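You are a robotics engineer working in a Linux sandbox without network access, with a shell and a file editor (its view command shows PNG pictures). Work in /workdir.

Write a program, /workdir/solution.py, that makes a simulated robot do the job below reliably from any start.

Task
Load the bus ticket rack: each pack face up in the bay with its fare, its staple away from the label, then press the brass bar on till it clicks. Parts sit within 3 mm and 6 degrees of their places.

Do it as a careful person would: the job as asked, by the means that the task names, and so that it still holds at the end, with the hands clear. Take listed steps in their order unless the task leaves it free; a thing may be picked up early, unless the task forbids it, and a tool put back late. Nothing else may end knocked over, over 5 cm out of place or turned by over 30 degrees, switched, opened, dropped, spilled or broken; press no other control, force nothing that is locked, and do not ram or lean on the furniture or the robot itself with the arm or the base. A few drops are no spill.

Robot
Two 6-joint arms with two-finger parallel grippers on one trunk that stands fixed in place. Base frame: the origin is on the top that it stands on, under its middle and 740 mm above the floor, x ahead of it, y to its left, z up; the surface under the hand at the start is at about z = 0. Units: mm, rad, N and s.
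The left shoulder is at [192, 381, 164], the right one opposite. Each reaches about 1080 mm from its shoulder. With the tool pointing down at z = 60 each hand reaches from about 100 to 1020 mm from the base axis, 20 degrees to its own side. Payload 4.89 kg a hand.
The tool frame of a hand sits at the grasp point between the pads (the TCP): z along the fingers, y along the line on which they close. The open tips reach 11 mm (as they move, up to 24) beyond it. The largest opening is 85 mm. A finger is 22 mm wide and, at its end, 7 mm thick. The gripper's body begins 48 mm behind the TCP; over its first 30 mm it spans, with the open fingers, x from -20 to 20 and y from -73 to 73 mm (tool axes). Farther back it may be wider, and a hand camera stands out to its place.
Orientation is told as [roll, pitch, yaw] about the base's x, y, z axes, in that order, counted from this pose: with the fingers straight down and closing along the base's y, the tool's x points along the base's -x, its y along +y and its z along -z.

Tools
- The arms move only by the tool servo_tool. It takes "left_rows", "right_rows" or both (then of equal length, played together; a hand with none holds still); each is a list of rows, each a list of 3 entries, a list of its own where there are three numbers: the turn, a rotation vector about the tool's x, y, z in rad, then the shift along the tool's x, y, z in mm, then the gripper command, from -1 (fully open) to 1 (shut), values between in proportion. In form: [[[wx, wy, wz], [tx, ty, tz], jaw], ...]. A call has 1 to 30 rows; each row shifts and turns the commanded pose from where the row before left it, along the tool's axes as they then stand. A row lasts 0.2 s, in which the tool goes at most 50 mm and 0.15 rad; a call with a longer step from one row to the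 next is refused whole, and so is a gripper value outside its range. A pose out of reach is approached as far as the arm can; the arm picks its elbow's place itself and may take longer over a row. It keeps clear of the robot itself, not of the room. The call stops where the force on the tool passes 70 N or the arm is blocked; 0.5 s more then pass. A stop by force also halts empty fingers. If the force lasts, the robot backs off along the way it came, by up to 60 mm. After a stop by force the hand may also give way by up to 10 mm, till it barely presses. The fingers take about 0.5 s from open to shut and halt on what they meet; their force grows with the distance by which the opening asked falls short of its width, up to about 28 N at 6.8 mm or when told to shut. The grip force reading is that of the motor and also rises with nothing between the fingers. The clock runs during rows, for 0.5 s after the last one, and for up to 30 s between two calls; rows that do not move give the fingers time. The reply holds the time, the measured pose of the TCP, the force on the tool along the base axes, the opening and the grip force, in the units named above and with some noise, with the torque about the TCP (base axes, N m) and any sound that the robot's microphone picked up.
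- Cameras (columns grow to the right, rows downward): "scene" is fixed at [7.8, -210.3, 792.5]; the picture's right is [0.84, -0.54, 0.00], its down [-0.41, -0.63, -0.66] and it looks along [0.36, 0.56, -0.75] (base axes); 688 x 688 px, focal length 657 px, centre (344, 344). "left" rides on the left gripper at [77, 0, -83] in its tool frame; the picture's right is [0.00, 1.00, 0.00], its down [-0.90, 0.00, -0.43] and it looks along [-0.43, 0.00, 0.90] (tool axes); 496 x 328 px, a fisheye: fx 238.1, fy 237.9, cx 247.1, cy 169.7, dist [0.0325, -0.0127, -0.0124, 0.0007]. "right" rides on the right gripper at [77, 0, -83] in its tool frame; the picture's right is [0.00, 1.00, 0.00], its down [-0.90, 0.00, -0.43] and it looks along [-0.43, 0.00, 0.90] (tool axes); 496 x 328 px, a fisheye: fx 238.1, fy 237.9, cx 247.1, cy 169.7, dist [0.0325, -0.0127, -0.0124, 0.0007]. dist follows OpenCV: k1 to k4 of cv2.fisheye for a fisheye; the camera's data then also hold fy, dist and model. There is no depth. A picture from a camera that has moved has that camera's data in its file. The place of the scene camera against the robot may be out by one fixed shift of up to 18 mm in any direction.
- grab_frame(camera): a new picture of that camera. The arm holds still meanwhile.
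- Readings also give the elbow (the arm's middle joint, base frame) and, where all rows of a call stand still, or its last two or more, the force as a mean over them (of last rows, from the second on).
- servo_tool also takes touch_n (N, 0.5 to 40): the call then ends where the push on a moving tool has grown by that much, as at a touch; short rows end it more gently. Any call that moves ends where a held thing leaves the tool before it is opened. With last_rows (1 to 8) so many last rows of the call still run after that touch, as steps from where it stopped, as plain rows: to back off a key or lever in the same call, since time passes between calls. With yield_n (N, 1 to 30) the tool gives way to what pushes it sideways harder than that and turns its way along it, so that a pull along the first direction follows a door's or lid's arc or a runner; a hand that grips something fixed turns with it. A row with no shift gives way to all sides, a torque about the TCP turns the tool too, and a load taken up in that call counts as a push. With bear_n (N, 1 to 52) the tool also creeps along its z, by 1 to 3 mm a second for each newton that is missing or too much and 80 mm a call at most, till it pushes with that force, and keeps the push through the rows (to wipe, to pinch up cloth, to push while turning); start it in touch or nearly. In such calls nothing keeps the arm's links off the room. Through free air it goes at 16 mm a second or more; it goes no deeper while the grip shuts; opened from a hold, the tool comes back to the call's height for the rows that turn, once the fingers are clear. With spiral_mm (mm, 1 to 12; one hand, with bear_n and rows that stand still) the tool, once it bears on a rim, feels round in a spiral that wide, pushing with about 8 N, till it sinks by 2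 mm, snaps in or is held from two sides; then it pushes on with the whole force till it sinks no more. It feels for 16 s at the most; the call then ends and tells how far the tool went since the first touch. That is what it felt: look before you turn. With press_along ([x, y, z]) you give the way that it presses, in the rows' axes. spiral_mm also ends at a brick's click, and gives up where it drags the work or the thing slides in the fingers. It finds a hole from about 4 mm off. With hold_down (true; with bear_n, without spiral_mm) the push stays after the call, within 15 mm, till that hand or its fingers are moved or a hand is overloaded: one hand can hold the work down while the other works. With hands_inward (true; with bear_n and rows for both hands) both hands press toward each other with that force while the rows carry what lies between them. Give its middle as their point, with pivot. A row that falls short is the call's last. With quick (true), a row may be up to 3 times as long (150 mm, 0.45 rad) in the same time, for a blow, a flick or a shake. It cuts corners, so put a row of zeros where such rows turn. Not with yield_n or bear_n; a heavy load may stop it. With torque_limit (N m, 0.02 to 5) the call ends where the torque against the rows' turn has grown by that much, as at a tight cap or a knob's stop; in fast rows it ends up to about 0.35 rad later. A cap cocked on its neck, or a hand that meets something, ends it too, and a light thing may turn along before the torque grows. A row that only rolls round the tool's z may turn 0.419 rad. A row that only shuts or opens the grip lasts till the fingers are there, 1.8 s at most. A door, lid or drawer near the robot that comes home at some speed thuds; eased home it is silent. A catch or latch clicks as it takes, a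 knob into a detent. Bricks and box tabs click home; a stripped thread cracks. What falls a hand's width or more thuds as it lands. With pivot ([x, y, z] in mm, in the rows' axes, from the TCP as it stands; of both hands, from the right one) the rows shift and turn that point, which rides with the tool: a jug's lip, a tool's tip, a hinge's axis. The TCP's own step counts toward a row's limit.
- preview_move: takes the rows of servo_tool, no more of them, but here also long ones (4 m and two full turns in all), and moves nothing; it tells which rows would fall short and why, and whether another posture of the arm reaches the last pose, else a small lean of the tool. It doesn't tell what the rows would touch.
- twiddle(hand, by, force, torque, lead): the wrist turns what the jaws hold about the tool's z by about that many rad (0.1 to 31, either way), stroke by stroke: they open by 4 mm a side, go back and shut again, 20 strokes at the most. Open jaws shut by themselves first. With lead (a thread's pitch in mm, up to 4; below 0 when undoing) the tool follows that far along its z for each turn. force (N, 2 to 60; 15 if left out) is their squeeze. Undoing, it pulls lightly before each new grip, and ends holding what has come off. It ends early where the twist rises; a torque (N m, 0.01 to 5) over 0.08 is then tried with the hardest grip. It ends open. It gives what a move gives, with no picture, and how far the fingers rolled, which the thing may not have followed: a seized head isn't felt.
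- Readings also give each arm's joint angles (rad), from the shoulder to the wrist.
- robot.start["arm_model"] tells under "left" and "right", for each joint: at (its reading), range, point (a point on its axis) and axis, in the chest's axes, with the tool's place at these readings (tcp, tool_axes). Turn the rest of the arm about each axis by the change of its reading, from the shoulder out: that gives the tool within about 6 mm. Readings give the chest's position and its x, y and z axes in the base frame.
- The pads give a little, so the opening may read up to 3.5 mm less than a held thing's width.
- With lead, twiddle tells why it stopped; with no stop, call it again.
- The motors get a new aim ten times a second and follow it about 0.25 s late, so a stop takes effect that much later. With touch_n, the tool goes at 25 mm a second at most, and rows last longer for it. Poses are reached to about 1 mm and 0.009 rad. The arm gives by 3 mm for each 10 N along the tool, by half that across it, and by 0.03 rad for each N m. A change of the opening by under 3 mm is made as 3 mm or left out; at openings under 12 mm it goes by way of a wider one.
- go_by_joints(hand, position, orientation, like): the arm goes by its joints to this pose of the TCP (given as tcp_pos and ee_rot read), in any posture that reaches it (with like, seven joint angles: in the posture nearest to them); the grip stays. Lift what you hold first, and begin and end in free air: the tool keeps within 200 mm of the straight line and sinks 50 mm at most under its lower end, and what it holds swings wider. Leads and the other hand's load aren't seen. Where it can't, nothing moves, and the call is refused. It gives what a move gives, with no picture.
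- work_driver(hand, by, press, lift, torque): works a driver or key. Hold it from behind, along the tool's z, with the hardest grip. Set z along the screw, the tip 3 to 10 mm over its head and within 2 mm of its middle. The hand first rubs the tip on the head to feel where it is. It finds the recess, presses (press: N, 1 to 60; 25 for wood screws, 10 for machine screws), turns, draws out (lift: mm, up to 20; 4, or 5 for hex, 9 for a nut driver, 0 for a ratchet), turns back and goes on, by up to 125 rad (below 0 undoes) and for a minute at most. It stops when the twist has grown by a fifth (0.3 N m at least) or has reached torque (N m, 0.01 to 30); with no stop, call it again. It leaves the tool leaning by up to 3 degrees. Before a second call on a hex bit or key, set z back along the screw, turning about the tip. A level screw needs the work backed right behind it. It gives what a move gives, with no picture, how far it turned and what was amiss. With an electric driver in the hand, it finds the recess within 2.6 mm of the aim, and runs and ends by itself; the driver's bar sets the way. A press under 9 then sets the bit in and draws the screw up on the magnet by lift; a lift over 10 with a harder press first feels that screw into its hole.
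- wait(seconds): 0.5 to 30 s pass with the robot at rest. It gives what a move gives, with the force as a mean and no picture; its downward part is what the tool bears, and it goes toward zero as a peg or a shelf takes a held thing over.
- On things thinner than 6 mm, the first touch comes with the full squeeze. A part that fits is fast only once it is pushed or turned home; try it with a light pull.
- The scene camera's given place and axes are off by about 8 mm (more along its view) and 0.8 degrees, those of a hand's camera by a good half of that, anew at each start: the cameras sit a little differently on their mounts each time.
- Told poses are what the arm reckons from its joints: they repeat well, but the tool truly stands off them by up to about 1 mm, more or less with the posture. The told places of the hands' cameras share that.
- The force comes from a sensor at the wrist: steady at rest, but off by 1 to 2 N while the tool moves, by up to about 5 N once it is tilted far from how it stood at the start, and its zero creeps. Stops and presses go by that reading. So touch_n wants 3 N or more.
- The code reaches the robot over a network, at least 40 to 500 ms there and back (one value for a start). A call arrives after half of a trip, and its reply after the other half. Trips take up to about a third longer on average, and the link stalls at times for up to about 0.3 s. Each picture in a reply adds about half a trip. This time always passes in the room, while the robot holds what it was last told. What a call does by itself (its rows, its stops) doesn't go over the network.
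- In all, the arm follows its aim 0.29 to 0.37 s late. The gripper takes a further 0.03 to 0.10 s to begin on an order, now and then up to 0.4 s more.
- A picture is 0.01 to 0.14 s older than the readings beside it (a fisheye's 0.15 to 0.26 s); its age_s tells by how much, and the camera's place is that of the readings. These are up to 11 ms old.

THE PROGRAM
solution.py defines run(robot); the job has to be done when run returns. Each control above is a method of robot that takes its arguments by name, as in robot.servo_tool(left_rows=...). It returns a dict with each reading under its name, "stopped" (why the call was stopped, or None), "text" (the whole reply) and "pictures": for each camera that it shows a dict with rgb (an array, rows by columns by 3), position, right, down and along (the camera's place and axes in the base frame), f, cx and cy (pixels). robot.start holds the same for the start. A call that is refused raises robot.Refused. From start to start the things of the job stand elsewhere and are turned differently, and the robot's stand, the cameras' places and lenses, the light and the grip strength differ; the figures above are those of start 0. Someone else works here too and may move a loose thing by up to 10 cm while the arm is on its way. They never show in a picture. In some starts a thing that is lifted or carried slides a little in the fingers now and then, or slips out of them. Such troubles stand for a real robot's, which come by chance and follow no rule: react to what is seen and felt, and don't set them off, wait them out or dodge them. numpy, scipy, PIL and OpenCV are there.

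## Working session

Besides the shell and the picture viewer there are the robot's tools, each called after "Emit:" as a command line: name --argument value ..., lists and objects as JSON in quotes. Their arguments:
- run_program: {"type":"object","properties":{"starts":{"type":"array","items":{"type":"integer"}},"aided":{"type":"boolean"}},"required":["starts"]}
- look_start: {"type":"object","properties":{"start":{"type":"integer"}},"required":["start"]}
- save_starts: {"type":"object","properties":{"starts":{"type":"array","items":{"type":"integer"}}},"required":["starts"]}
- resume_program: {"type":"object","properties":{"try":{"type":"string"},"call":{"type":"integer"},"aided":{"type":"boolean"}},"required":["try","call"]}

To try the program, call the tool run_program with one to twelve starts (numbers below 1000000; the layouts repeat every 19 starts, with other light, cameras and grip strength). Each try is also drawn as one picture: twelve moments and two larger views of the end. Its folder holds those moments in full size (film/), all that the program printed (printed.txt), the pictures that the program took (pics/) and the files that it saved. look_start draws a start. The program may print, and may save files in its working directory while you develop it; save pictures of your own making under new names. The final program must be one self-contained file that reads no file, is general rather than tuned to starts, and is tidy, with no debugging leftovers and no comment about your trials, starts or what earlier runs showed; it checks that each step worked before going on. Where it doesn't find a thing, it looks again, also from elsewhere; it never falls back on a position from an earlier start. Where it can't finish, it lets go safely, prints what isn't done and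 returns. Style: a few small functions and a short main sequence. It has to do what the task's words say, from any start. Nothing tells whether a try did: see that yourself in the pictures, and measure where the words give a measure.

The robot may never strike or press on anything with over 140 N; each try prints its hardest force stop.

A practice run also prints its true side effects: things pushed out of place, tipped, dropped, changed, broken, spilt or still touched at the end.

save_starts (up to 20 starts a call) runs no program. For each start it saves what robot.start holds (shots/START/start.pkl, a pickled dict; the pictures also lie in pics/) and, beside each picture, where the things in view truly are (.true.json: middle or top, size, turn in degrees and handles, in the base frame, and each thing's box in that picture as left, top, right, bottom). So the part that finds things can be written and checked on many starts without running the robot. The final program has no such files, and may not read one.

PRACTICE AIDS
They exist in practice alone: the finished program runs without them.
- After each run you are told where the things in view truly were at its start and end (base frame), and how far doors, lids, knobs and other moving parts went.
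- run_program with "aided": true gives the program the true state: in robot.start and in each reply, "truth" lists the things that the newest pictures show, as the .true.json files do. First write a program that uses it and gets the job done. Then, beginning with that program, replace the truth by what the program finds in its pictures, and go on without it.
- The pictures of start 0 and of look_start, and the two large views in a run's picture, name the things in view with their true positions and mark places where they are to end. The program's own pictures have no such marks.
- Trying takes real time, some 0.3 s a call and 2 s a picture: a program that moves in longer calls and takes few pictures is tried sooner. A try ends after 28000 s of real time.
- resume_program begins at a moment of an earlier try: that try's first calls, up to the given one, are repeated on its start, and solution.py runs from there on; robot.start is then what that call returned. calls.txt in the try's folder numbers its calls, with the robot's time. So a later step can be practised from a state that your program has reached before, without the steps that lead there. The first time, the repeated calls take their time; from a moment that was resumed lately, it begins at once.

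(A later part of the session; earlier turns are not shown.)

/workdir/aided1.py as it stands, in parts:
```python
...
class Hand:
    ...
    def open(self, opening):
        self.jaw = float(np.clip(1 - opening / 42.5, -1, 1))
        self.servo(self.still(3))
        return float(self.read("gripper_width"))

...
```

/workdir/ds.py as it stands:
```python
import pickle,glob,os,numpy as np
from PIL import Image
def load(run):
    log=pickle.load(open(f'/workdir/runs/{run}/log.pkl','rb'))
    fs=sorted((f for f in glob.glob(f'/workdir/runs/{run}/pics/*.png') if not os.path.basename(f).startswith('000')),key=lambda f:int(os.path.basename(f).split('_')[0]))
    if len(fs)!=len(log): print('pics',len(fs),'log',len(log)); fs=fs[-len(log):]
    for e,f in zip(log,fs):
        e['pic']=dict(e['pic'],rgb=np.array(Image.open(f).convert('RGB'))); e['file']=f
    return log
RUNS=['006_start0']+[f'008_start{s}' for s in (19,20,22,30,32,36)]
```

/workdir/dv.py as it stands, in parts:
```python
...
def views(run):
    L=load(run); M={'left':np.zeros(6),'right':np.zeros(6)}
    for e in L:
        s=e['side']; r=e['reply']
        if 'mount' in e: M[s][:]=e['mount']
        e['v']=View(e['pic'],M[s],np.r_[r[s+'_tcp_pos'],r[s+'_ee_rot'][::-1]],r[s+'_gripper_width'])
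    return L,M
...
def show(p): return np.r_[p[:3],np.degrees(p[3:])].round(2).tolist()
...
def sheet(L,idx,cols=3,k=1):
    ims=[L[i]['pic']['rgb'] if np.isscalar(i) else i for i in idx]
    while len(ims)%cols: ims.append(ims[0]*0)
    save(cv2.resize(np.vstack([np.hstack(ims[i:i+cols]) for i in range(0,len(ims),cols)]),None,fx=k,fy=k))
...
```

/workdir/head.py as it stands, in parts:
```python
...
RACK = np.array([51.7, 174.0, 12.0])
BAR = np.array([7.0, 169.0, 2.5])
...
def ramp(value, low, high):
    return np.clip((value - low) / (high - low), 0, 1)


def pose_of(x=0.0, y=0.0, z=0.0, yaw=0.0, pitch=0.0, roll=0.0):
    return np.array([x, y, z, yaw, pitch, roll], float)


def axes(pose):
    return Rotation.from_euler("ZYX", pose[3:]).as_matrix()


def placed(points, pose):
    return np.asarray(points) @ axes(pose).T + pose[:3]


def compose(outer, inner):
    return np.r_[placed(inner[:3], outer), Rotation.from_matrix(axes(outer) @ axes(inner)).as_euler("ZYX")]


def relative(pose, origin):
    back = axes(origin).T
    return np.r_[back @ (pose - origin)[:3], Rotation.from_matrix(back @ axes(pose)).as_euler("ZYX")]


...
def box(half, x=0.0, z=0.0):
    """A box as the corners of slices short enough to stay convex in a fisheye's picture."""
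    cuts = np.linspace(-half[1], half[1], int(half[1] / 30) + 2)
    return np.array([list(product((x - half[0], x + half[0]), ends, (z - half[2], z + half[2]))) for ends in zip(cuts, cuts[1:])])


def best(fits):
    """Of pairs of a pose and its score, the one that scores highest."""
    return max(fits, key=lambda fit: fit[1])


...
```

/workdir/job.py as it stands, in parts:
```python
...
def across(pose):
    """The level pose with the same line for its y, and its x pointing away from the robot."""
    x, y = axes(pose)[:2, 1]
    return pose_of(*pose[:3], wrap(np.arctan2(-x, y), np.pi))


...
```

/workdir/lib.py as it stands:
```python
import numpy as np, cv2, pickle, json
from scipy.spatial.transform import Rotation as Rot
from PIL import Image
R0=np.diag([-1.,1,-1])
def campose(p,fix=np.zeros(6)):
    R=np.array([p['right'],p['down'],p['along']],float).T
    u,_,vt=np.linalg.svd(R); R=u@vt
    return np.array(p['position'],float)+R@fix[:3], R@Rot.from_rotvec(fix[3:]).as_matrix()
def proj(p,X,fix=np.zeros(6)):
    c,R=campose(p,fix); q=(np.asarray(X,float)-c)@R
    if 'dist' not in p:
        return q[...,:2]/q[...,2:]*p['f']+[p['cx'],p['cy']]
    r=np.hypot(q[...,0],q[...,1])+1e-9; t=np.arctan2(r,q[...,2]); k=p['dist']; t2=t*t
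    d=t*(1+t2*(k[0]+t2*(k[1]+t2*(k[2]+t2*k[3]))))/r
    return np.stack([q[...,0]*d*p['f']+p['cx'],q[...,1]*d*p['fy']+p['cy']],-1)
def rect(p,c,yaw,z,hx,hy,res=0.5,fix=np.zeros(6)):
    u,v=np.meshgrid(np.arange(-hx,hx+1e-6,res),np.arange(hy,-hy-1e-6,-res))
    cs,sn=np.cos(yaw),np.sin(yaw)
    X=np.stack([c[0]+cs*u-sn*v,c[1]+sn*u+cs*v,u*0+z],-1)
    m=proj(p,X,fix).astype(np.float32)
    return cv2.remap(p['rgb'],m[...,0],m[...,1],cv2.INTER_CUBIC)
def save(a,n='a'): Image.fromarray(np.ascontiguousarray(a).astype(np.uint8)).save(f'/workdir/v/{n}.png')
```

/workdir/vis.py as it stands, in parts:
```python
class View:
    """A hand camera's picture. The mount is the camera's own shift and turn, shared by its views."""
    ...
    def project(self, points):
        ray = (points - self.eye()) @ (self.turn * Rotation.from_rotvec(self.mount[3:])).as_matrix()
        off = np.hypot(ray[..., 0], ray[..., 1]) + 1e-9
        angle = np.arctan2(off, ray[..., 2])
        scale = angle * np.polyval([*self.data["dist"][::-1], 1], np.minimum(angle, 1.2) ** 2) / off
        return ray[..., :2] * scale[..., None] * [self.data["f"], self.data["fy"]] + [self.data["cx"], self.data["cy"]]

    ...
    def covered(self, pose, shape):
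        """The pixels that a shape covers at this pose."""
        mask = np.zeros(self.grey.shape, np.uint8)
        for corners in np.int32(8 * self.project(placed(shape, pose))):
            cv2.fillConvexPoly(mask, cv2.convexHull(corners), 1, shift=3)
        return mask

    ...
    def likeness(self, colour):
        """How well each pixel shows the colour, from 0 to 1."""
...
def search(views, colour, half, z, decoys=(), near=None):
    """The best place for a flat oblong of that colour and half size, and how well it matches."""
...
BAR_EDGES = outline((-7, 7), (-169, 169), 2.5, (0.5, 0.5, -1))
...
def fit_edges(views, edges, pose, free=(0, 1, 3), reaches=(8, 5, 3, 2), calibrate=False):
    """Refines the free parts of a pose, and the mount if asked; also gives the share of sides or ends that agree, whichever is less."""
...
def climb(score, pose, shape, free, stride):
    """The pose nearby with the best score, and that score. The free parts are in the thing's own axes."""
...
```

```bash
cd /workdir && ls runs/015_start55 runs/015_start55/film; sed -n '/DROP bar/,$p' runs/015_start55/trace.txt | head -70 | cut -c1-200
```

```text
runs/015_start55:
calls.txt
film
film.png
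log.pkl
pics
printed.txt
solution.py
trace.txt

runs/015_start55/film:
00_0s.png
01_38s.png
02_83s.png
03_108s.png
04_156s.png
05_225s.png
06_323s.png
07_449s.png
08_617s.png
09_727s.png
10_853s.png
11_1002s.png
400 DROP bar (30.0 1.8 56.8 -0.9)
401 look 42 (413.7 211.2 137.0 8.5 0.1 -0.1)
403  look 43 (463.1 220.0 167.1 9.9 0.1 -0.1)
405  look 44 (395.0 208.0 137.5 10.0 0.1 -0.1)
407  look 45 (408.2 301.3 101.6 10.0 0.1 0.1)
410  look 46 (439.6 124.0 101.8 9.9 0.1 0.2)
412  look 47 (424.2 213.1 102.1 9.9 0.0 0.1)
414  look 48 (453.9 218.6 116.7 9.9 0.1 0.2)
414 TRUE 43 {'name': 'keeper bar', 'centre': [424.0, 213.0, 11.0], 'size': [338.0, 18.0, 22.0], 'yaw': -80.0, 'tilt': 0, 'foot_top_z': [0.0, 22.0]} (424.0 213.0 2.5 10.0)
419  servo {'touch_n': 6} (425.0 212.7 43.2 9.9 0.1 0.1) [0.4, 0.0, 1.4] 35.6 touch
422 take -> False
426 look 49 (423.9 213.1 136.5 9.9 -0.4 -0.1)
428  look 50 (462.2 220.1 166.8 9.9 -0.4 -0.1)
430  look 51 (394.1 208.3 137.2 10.5 -0.3 -0.1)
432  look 52 (407.8 301.6 101.8 10.0 -0.1 -0.1)
435  look 53 (439.3 124.1 102.0 10.0 -0.1 -0.1)
437  look 54 (423.5 213.2 101.6 10.0 -0.1 -0.2)
439  look 55 (453.1 218.7 117.3 10.0 -0.1 -0.1)
439 TRUE 50 {'name': 'keeper bar', 'centre': [424.0, 213.0, 11.0], 'size': [338.0, 18.0, 22.0], 'yaw': -80.0, 'tilt': 0, 'foot_top_z': [0.0, 22.0]} (424.0 213.0 2.5 10.0)
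444  servo {'touch_n': 6} (424.4 213.1 43.2 9.9 -0.1 -0.1) [0.8, -0.4, 1.4] 36.0 touch
447 take -> False
450 look 56 (424.3 213.0 136.8 9.9 0.2 0.1)
452  look 57 (463.4 219.9 167.1 9.9 0.3 0.1)
454  look 58 (394.5 207.5 137.0 10.4 -0.1 0.1)
457  look 59 (408.0 301.3 101.3 9.9 0.0 0.1)
459  look 60 (439.6 124.2 102.0 9.9 0.0 0.1)
462  look 61 (423.8 212.7 102.0 9.9 0.0 0.1)
463  look 62 (453.6 218.3 116.6 9.9 0.0 0.1)
463 TRUE 57 {'name': 'keeper bar', 'centre': [424.0, 213.0, 11.0], 'size': [338.0, 18.0, 22.0], 'yaw': -80.0, 'tilt': 0, 'foot_top_z': [0.0, 22.0]} (424.0 213.0 2.5 10.0)
468  servo {'touch_n': 6} (424.6 212.9 43.2 9.9 0.1 0.1) [0.4, 0.2, 2.1] 36.0 touch
471 take -> False
475 look 63 (424.3 212.9 136.8 9.9 -0.3 -0.1)
477  look 64 (462.4 220.7 166.9 9.9 -0.3 -0.1)
479  look 65 (394.2 207.9 136.7 9.9 -0.3 -0.1)
481  look 66 (407.5 301.7 101.3 10.4 0.2 0.0)
484  look 67 (439.2 123.8 102.1 10.0 0.1 -0.1)
486  look 68 (423.7 212.9 102.1 10.0 0.1 -0.2)
488  look 69 (453.4 218.5 116.6 10.0 0.1 -0.1)
488 TRUE 64 {'name': 'keeper bar', 'centre': [424.0, 213.0, 11.0], 'size': [338.0, 18.0, 22.0], 'yaw': -80.0, 'tilt': 0, 'foot_top_z': [0.0, 22.0]} (424.0 213.0 2.5 10.0)
493  servo {'touch_n': 6} (424.5 212.7 43.0 10.0 0.1 -0.1) [0.4, 0.0, 1.6] 36.0 touch
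496 take -> False
499 look 70 (424.0 212.8 137.0 10.0 -0.1 0.3)
501  look 71 (462.8 220.5 166.9 10.0 -0.1 0.3)
503  look 72 (394.3 207.3 136.8 9.9 -0.1 -0.1)
506  look 73 (408.0 301.3 101.7 10.0 -0.1 -0.1)
508  look 74 (439.0 123.9 102.2 9.9 -0.1 0.0)
511  look 75 (424.3 213.0 101.9 9.9 -0.1 -0.1)
512  look 76 (453.3 218.8 116.7 9.9 -0.1 0.0)
512 TRUE 71 {'name': 'keeper bar', 'centre': [424.0, 213.0, 11.0], 'size': [338.0, 18.0, 22.0], 'yaw': -80.0, 'tilt': 0, 'foot_top_z': [0.0, 22.0]} (424.0 213.0 2.5 10.0)
517  servo {'touch_n': 6} (424.4 213.1 43.3 9.9) [0.1, 0.1, 1.8] 36.0 touch
520 take -> False
524 look 77 (424.2 213.2 137.0 9.9 -0.1 0.0)
526  look 78 (462.9 220.3 166.5 9.9 -0.1 0.0)
528  look 79 (394.4 207.2 136.7 10.0 -0.1 0.0)
530  look 80 (407.5 302.1 102.0 10.0 -0.1 0.0)
533  look 81 (439.3 123.8 101.8 10.0 0.2 0.0)
535  look 82 (423.9 213.0 101.7 10.0 0.2 0.0)
537  look 83 (453.4 218.4 117.2 10.0 0.2 0.0)
537 TRUE 78 {'name': 'keeper bar', 'centre': [424.0, 213.0, 11.0], 'size': [338.0, 18.0, 22.0], 'yaw': -80.0, 'tilt': 0, 'foot_top_z': [0.0, 22.0]} (424.0 213.0 2.5 10.0)
542  servo {'touch_n': 6} (424.9 212.8 43.1 10.0 0.2 0.0) [0.6, -0.2, 1.5] 36.0 touch
546 take -> False
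549   look 84 (463.6 219.8 167.0 10.0 -0.4 0.2)
552   look 85 (365.0 202.2 136.8 10.0 -0.4 0.2)
554   look 86 (424.5 212.6 116.7 10.0 -0.1 -0.2)
554   search brass -> [(424.0 216.0 5.0 9.0),0.64]
554   search brass -> [(422.0 212.0 15.0 9.0),0.63]
554   search brass -> [(418.0 224.0 25.0 9.0),0.57]
554   search brass -> [(420.0 196.0 35.0 9.0),0.46]
554   search brass -> [(414.0 222.0 45.0 9.0),0.36]
554   fit_edges -> [(423.5 212.9 2.5 9.6 0.0 0.1),0.62]
```

```bash
cd /workdir && cat > t12.py <<'E'
from dv import *
L,M=views('015_start55')
sheet(L,[43,44,45,46,47,48],3)
E
python3 t12.py
```

```text
(no output)
```

View /workdir/v/a.png

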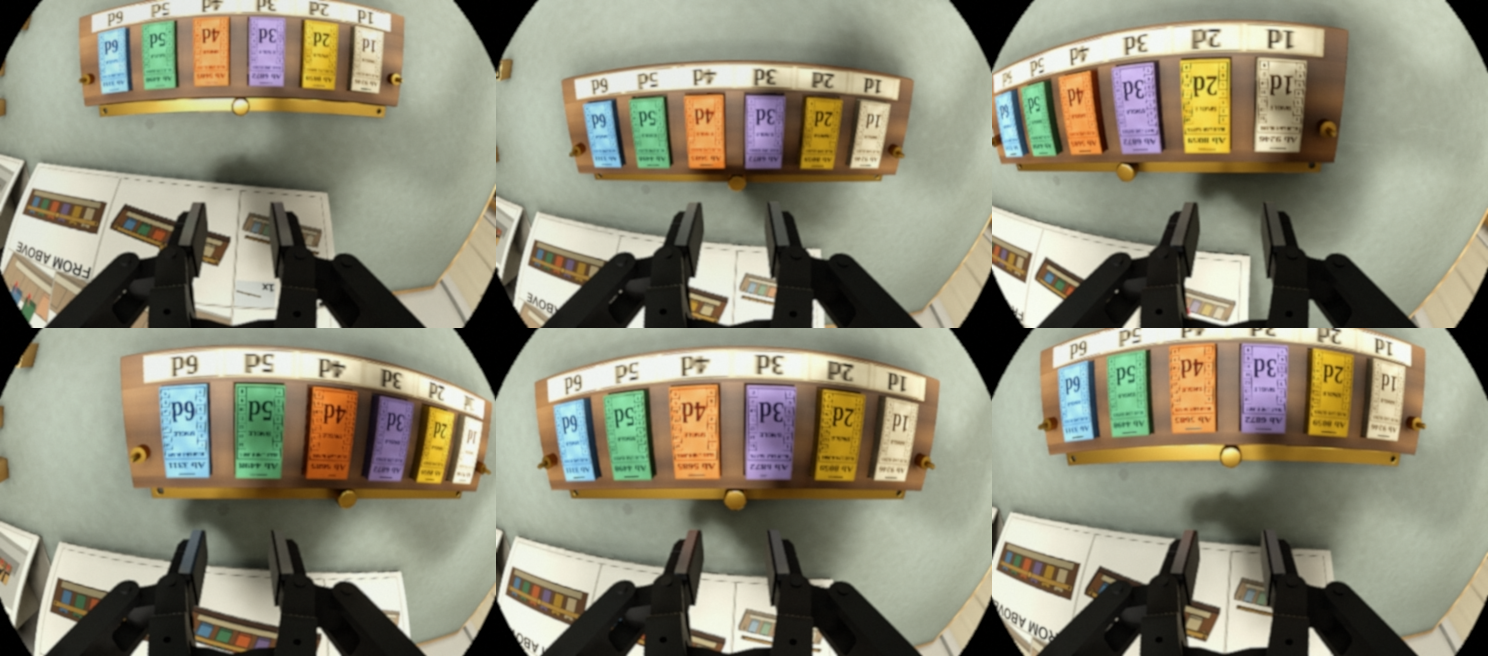

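```bash
cd /workdir
cat > t13.py <<'E'
from dv import *
import re,ast,time,pickle
D=[]
for run in ('015_start54','015_start55','015_start56'):
    L,M=views(run)
    seen=None
    for line in open(f'runs/{run}/trace.txt'):
        m=re.match(r'\d+ TRUE (\d+) (\{.*\}) \((.*)\)',line)
        if m:
            i=int(m[1]); t=ast.literal_eval(m[2]); p=[float(x) for x in m[3].split()]
            p=np.r_[p,[0]*(6-len(p))]; p[3:]=np.radians(p[3:])
            if t['centre']==seen: continue
            seen=t['centre']
            rk=L[i+5]['truth'][[k for k in L[i]['truth'] if 'rack' in k][0]]
            rack=pose_of(*rk['centre'][:2],24,np.radians(rk['yaw']+90))
            for e in L[i:i+6]: e['v'].mount=e['v'].mount.copy()
            D.append((run,i,p,rack,[e['v'] for e in L[i:i+6]]))
            print(run,i,show(p),show(rack),t['tilt'], show(relative(across(p),rack)))
pickle.dump([(r,i,p,rack,[(v.data,v.mount,v.tool,v.opening) for v in V]) for r,i,p,rack,V in D],open('v/bars.pkl','wb'))
sel=[d for d in D if abs(d[2][4])>0.5]
sheet(None,[d[4][k].data['rgb'] for d in sel for k in (0,2,5)],3)
E
python3 t13.py
```

```text
015_start54 36 [491.0, 225.0, 2.5, 4.0, 0.0, 0.0] [382.0, 194.0, 24.0, 2.0, 0.0, 0.0] 0 [110.02, 27.18, -21.5, 2.0, 0.0, 0.0]
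015_start54 43 [444.7, 204.7, 7.4, 2.0, 79.0, -0.0] [382.0, 194.0, 24.0, 2.0, 0.0, 0.0] 79 [63.04, 8.51, -16.6, 0.0, 0.0, 0.0]
015_start54 50 [208.0, 182.0, 2.5, -20.0, 0.0, 0.0] [382.0, 194.0, 24.0, 2.0, 0.0, 0.0] 0 [-174.31, -5.92, -21.5, -22.0, 0.0, 0.0]
015_start54 57 [409.0, 187.0, 41.5, 6.0, 0.0, 0.0] [382.0, 194.0, 24.0, 2.0, 0.0, 0.0] 2 [26.74, -7.94, 17.5, 4.0, 0.0, 0.0]
015_start54 64 [462.0, 205.0, 2.5, 3.0, 0.0, 0.0] [382.0, 194.0, 24.0, 2.0, 0.0, 0.0] 0 [80.34, 8.2, -21.5, 1.0, 0.0, 0.0]
015_start54 71 [448.0, 198.0, 2.5, 4.0, 0.0, 0.0] [382.0, 194.0, 24.0, 2.0, 0.0, 0.0] 0 [66.1, 1.69, -21.5, 2.0, 0.0, 0.0]
015_start54 78 [444.0, 189.0, 2.5, 2.0, 0.0, 0.0] [382.0, 194.0, 24.0, 2.0, 0.0, 0.0] 0 [61.79, -7.16, -21.5, 0.0, 0.0, 0.0]
015_start55 36 [472.0, 260.0, 2.5, 1.0, 0.0, 0.0] [363.0, 201.0, 24.0, 10.0, 0.0, 0.0] 0 [117.59, 39.18, -21.5, -9.0, 0.0, 0.0]
015_start55 43 [424.0, 213.0, 2.5, 10.0, 0.0, 0.0] [363.0, 201.0, 24.0, 10.0, 0.0, 0.0] 0 [62.16, 1.23, -21.5, 0.0, 0.0, 0.0]
015_start56 35 [480.0, 230.0, 2.5, 2.0, 0.0, 0.0] [391.0, 241.0, 24.0, -3.0, 0.0, 0.0] 0 [89.45, -6.33, -21.5, 5.0, 0.0, 0.0]
015_start56 42 [496.0, 133.0, 2.5, 1.0, 0.0, 0.0] [391.0, 241.0, 24.0, -3.0, 0.0, 0.0] 0 [110.51, -102.36, -21.5, 4.0, 0.0, 0.0]
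015_start56 49 [450.7, 238.4, 7.4, -3.0, 79.0, -0.0] [391.0, 241.0, 24.0, -3.0, 0.0, 0.0] 79 [59.75, 0.53, -16.6, -0.0, 0.0, 0.0]
015_start56 56 [240.0, 149.0, 2.5, 0.0, 0.0, 0.0] [391.0, 241.0, 24.0, -3.0, 0.0, 0.0] 0 [-145.98, -99.78, -21.5, 3.0, 0.0, 0.0]
015_start56 63 [490.0, 244.0, 2.5, -3.0, 0.0, 0.0] [391.0, 241.0, 24.0, -3.0, 0.0, 0.0] 0 [98.71, 8.18, -21.5, -0.0, 0.0, 0.0]
015_start56 70 [429.8, 239.3, 41.5, 178.0, 58.0, 180.0] [391.0, 241.0, 24.0, -3.0, 0.0, 0.0] 122 [38.84, 0.33, 17.5, 1.0, 0.0, 0.0]
015_start56 77 [246.0, 150.0, 2.5, 0.0, 0.0, 0.0] [391.0, 241.0, 24.0, -3.0, 0.0, 0.0] 0 [-140.04, -98.46, -21.5, 3.0, 0.0, 0.0]
```

View /workdir/v/a.png

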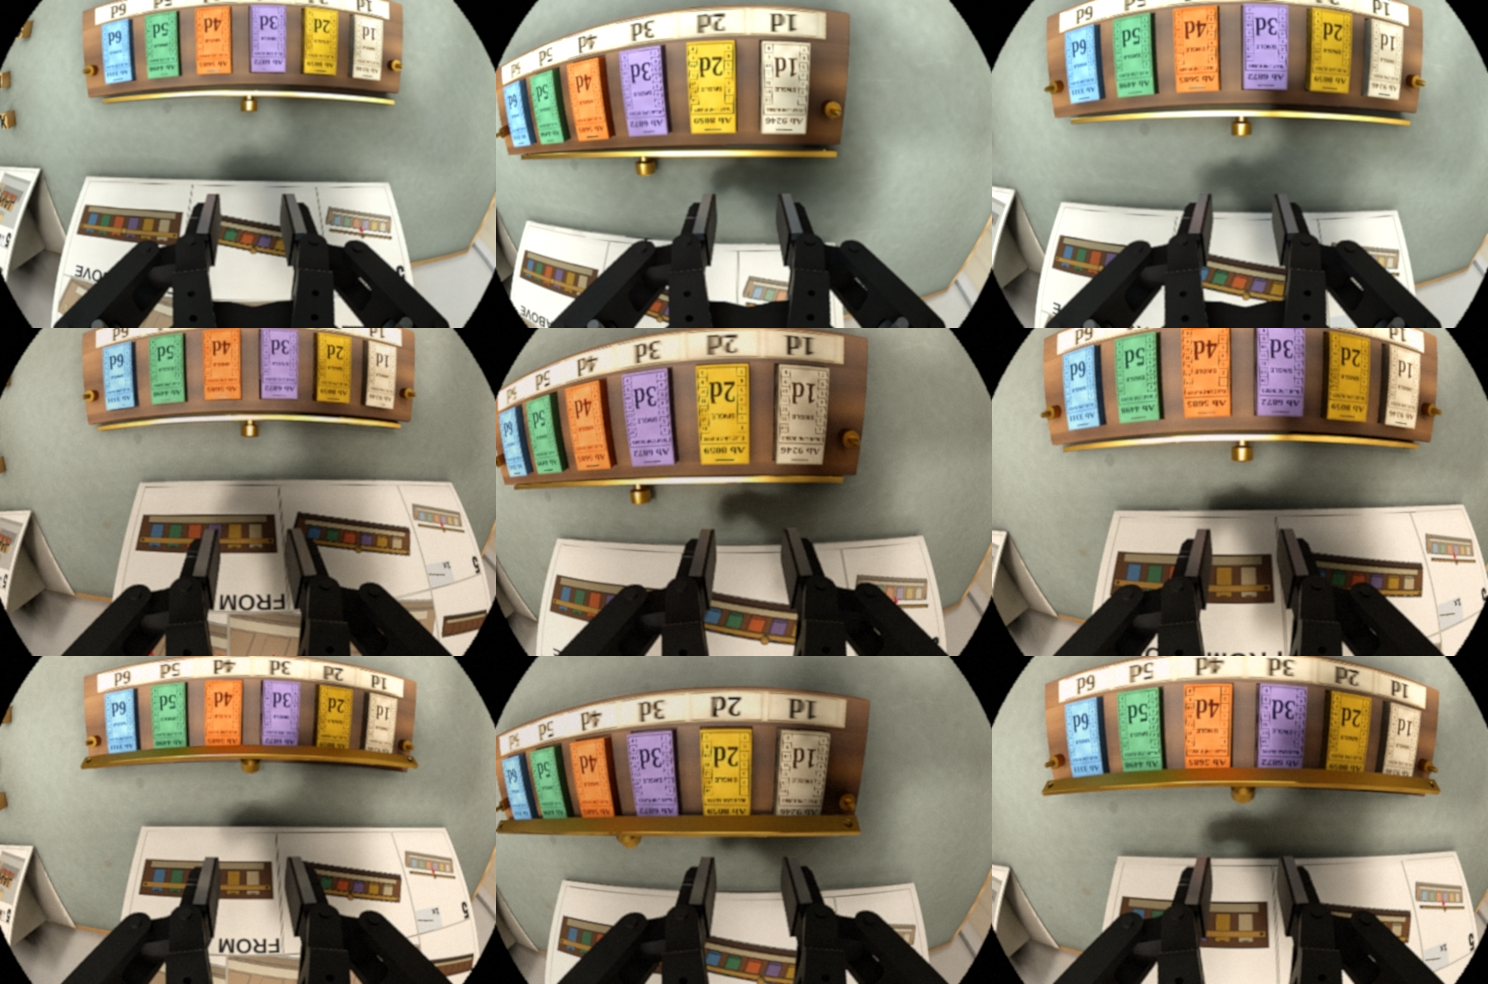

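```bash
cd /workdir && cat > t14.py <<'E'
from dv import *
import pickle,time,sys
D=[(r,i,p,rack,[View(*v) for v in V]) for r,i,p,rack,V in pickle.load(open('v/bars.pkl','rb'))]
RACK_SHAPE=box(RACK,z=-12)
HEAD=np.vstack([placed(box((3.4,8.3,5),z=14.5),pose_of(yaw=yaw)) for yaw in np.arange(4)*np.pi/4])
KNOB=np.vstack([HEAD,box((3,3,4),z=6)])
MID=np.vstack([box((7,29,2.5)),KNOB])
if __name__=='__main__':
    ims=[]
    for r,i,p,rack,V in D:
        if abs(p[4])>0.5 or i in(43,57):
            for k in (2,5,4):
                v=V[k]; c=np.int32(v.project(p[:3])); 
                m=v.covered(p,MID); im=v.data['rgb'].copy(); lk=np.dstack([v.likeness('brass')*255]*3).astype(np.uint8)
                e=(m-cv2.erode(m,np.ones((3,3))))>0; lk[e]=(255,0,255)
                ims+= [cv2.getRectSubPix(x,(80,60),(float(c[0]),float(c[1]))) for x in (im,lk)]
    sheet(None,ims,6,3)
E
python3 t14.py
```

```text
(no output)
```

View /workdir/v/a.png

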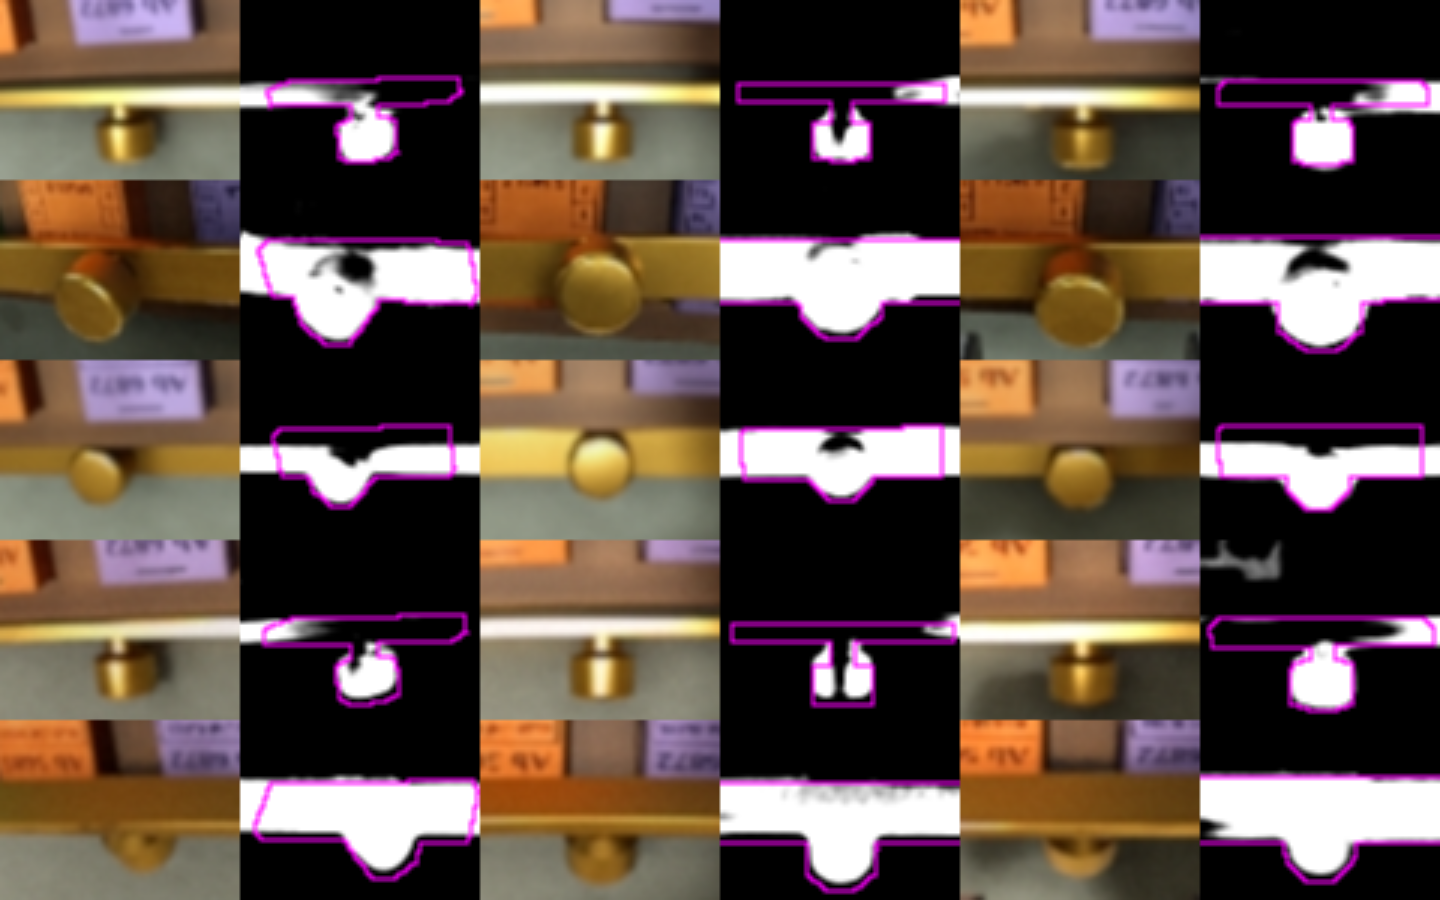

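```bash
cd /workdir && cat > t15.py <<'E'
from t14 import *
HEAD=np.vstack([placed(box((3.4,8.3,5.5),z=13.5),pose_of(yaw=yaw)) for yaw in np.arange(4)*np.pi/4])
KNOB=np.vstack([HEAD,box((3,3,4),z=6)])
MID=np.vstack([box((7,29,2.5)),KNOB]); FULL=np.vstack([box(BAR),KNOB])
def fit_shape2(views,colour,shape,pose,free=range(6)):
    gains=[(view.likeness(colour)-0.5*(1-np.maximum(view.hidden,view.soft.min(2)>190))).astype(np.float32).clip(None,0.5) for view in views]
    def gain(pose):
        masks=[view.covered(pose,shape) for view in views]
        return sum(cv2.mean(g,mask)[0]*cv2.countNonZero(mask) for g,mask in zip(gains,masks))
    for stride in (5,2): pose,score=climb(gain,pose,shape,free,stride)
    return pose,score
for r,i,p,rack,VV in D:
    t=time.time()
    V=[VV[k] for k in eval(sys.argv[1])]
    guess,score=best(search(V,"brass",BAR,z) for z in range(5,50,10))
    bar,a=best(fit_edges(V,BAR_EDGES,guess+pose_of(roll=roll),(0,1,2,3,5),(14,8,4,2)) for roll in (0,0.1,-0.1))
    print(r[-2:],i,'true',show(across(p))[:4],round(np.degrees(np.arctan2(axes(p)[0,2],axes(p)[2,2]))),'| search',round(score,2),'edges',show(bar),round(a,2))
    if a<0.8:
        if bar[2]<20:
            for v in V: v.hidden=v.covered(rack,RACK_SHAPE)
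        F=[fit_shape2(V,"brass",MID,compose(bar,pose_of(pitch=tip)),(0,1,2,4)) for tip in (0,1.2,-1.2,2.1,-2.1)]
        for q,g in sorted(F,key=lambda f:-f[1])[:3]: print('      ',show(across(q))[:4],round(np.degrees(np.arctan2(axes(q)[0,2],axes(q)[2,2]))),round(g),round(time.time()-t,1))
E
python3 t15.py "(0,2,3)"
```

```text
54 36 true [491.0, 225.0, 2.5, 4.0] 0 | search 0.84 edges [491.13, 225.4, 2.26, 4.19, 0.0, -0.07] 0.96
54 43 true [444.7, 204.7, 7.4, 2.0] 79 | search 0.2 edges [440.99, 204.2, 7.71, 1.15, 0.0, -1.04] 0.25
       [445.85, 204.75, 5.86, 1.15] 78 307 8.1
       [445.99, 204.68, 5.17, 1.15] 79 306 8.1
       [445.65, 204.0, 6.22, 1.15] 78 304 8.1
54 50 true [208.0, 182.0, 2.5, -20.0] 0 | search 0.92 edges [207.14, 181.49, 2.11, -19.47, 0.0, 0.18] 0.96
54 57 true [409.0, 187.0, 41.5, 6.0] 0 | search 0.8 edges [407.74, 187.35, 41.56, 6.47, 0.0, 2.21] 0.73
       [409.33, 187.67, 40.74, 6.47] -5 1575 7.2
       [408.4, 187.64, 42.15, 6.47] -3 1573 7.2
       [409.04, 181.59, 43.23, 6.47] 152 1409 7.2
54 64 true [462.0, 205.0, 2.5, 3.0] 0 | search 0.91 edges [461.05, 204.42, 2.1, 3.05, 0.0, 0.25] 0.96
54 71 true [448.0, 198.0, 2.5, 4.0] 0 | search 0.9 edges [447.21, 198.58, 2.36, 3.71, 0.0, 0.12] 0.81
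54 78 true [444.0, 189.0, 2.5, 2.0] 0 | search 0.74 edges [443.26, 189.27, 2.46, 2.59, 0.0, 0.12] 0.62
       [442.83, 189.64, 2.08, 2.59] -2 1071 7.4
       [442.38, 189.51, 3.21, 2.59] 0 1070 7.4
       [441.63, 191.55, 10.67, 2.59] -146 943 7.4
55 36 true [472.0, 260.0, 2.5, 1.0] 0 | search 0.86 edges [470.75, 260.2, 2.2, 0.54, 0.0, 0.24] 0.96
55 43 true [424.0, 213.0, 2.5, 10.0] 0 | search 0.64 edges [423.42, 212.87, 2.2, 9.54, 0.0, 0.04] 0.6
       [383.64, 274.11, 63.2, 9.54] -151 1592 7.1
       [385.54, 276.88, 56.48, 9.54] -68 1556 7.1
       [401.61, 290.91, 27.58, 9.54] -127 1279 7.1
56 35 true [480.0, 230.0, 2.5, 2.0] 0 | search 0.78 edges [478.62, 230.05, 2.14, 1.6, 0.0, 0.28] 0.96
56 42 true [496.0, 133.0, 2.5, 1.0] 0 | search 0.83 edges [494.56, 132.72, 2.28, 1.31, 0.0, 0.44] 0.93
56 49 true [450.7, 238.4, 7.4, -3.0] 79 | search 0.18 edges [455.34, 257.56, -14.73, -2.43, 0.0, 0.24] 0.11
       [396.76, 313.05, 48.11, -2.43] -46 1854 7.0
       [392.67, 310.81, 52.93, -2.43] -134 1848 7.0
       [459.29, 259.73, -17.39, -2.43] -98 53 7.0
56 56 true [240.0, 149.0, 2.5, 0.0] 0 | search 0.69 edges [238.98, 149.34, 1.85, 0.35, 0.0, 0.36] 0.87
56 63 true [490.0, 244.0, 2.5, -3.0] 0 | search 0.83 edges [488.43, 244.14, 2.29, -3.23, 0.0, 0.28] 0.95
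56 70 true [429.8, 239.3, 41.5, -2.0] 122 | search 0.74 edges [427.5, 238.14, 41.46, -1.72, 0.0, 0.42] 0.25
       [429.61, 239.15, 38.71, -1.72] 106 1418 6.8
       [429.32, 239.95, 38.96, -1.72] 104 1407 6.8
       [435.38, 240.41, 27.35, -1.72] 13 1255 6.8
56 77 true [246.0, 150.0, 2.5, 0.0] 0 | search 0.69 edges [244.75, 150.25, 1.98, 0.38, 0.0, 0.4] 0.87
```

```bash
cd /workdir && cat > t16.py <<'E'
from t14 import *
_lk=View.likeness
def likeness(self,colour):
    l=_lk(self,colour)
    if colour=='brass':
        white=self.soft.min(2)
        glint=ramp(cv2.morphologyEx(white,cv2.MORPH_TOPHAT,np.ones((13,13))),30,60)*ramp(self.soft[...,0],200,225)
        l=np.maximum(l,glint)
    return l
View.likeness=likeness
if __name__=='__main__':
    ims=[]
    for r,i,p,rack,V in D:
        if abs(p[4])>0.5 or i in(36,):
            for k in (0,2,4):
                v=V[k]; lk=np.dstack([_lk(v,'brass')*255]+[v.likeness('brass')*255]*2).astype(np.uint8)
                ims.append(lk)
    sheet(None,ims[:12],3,1)
E
python3 t16.py
```

```text
(no output)
```

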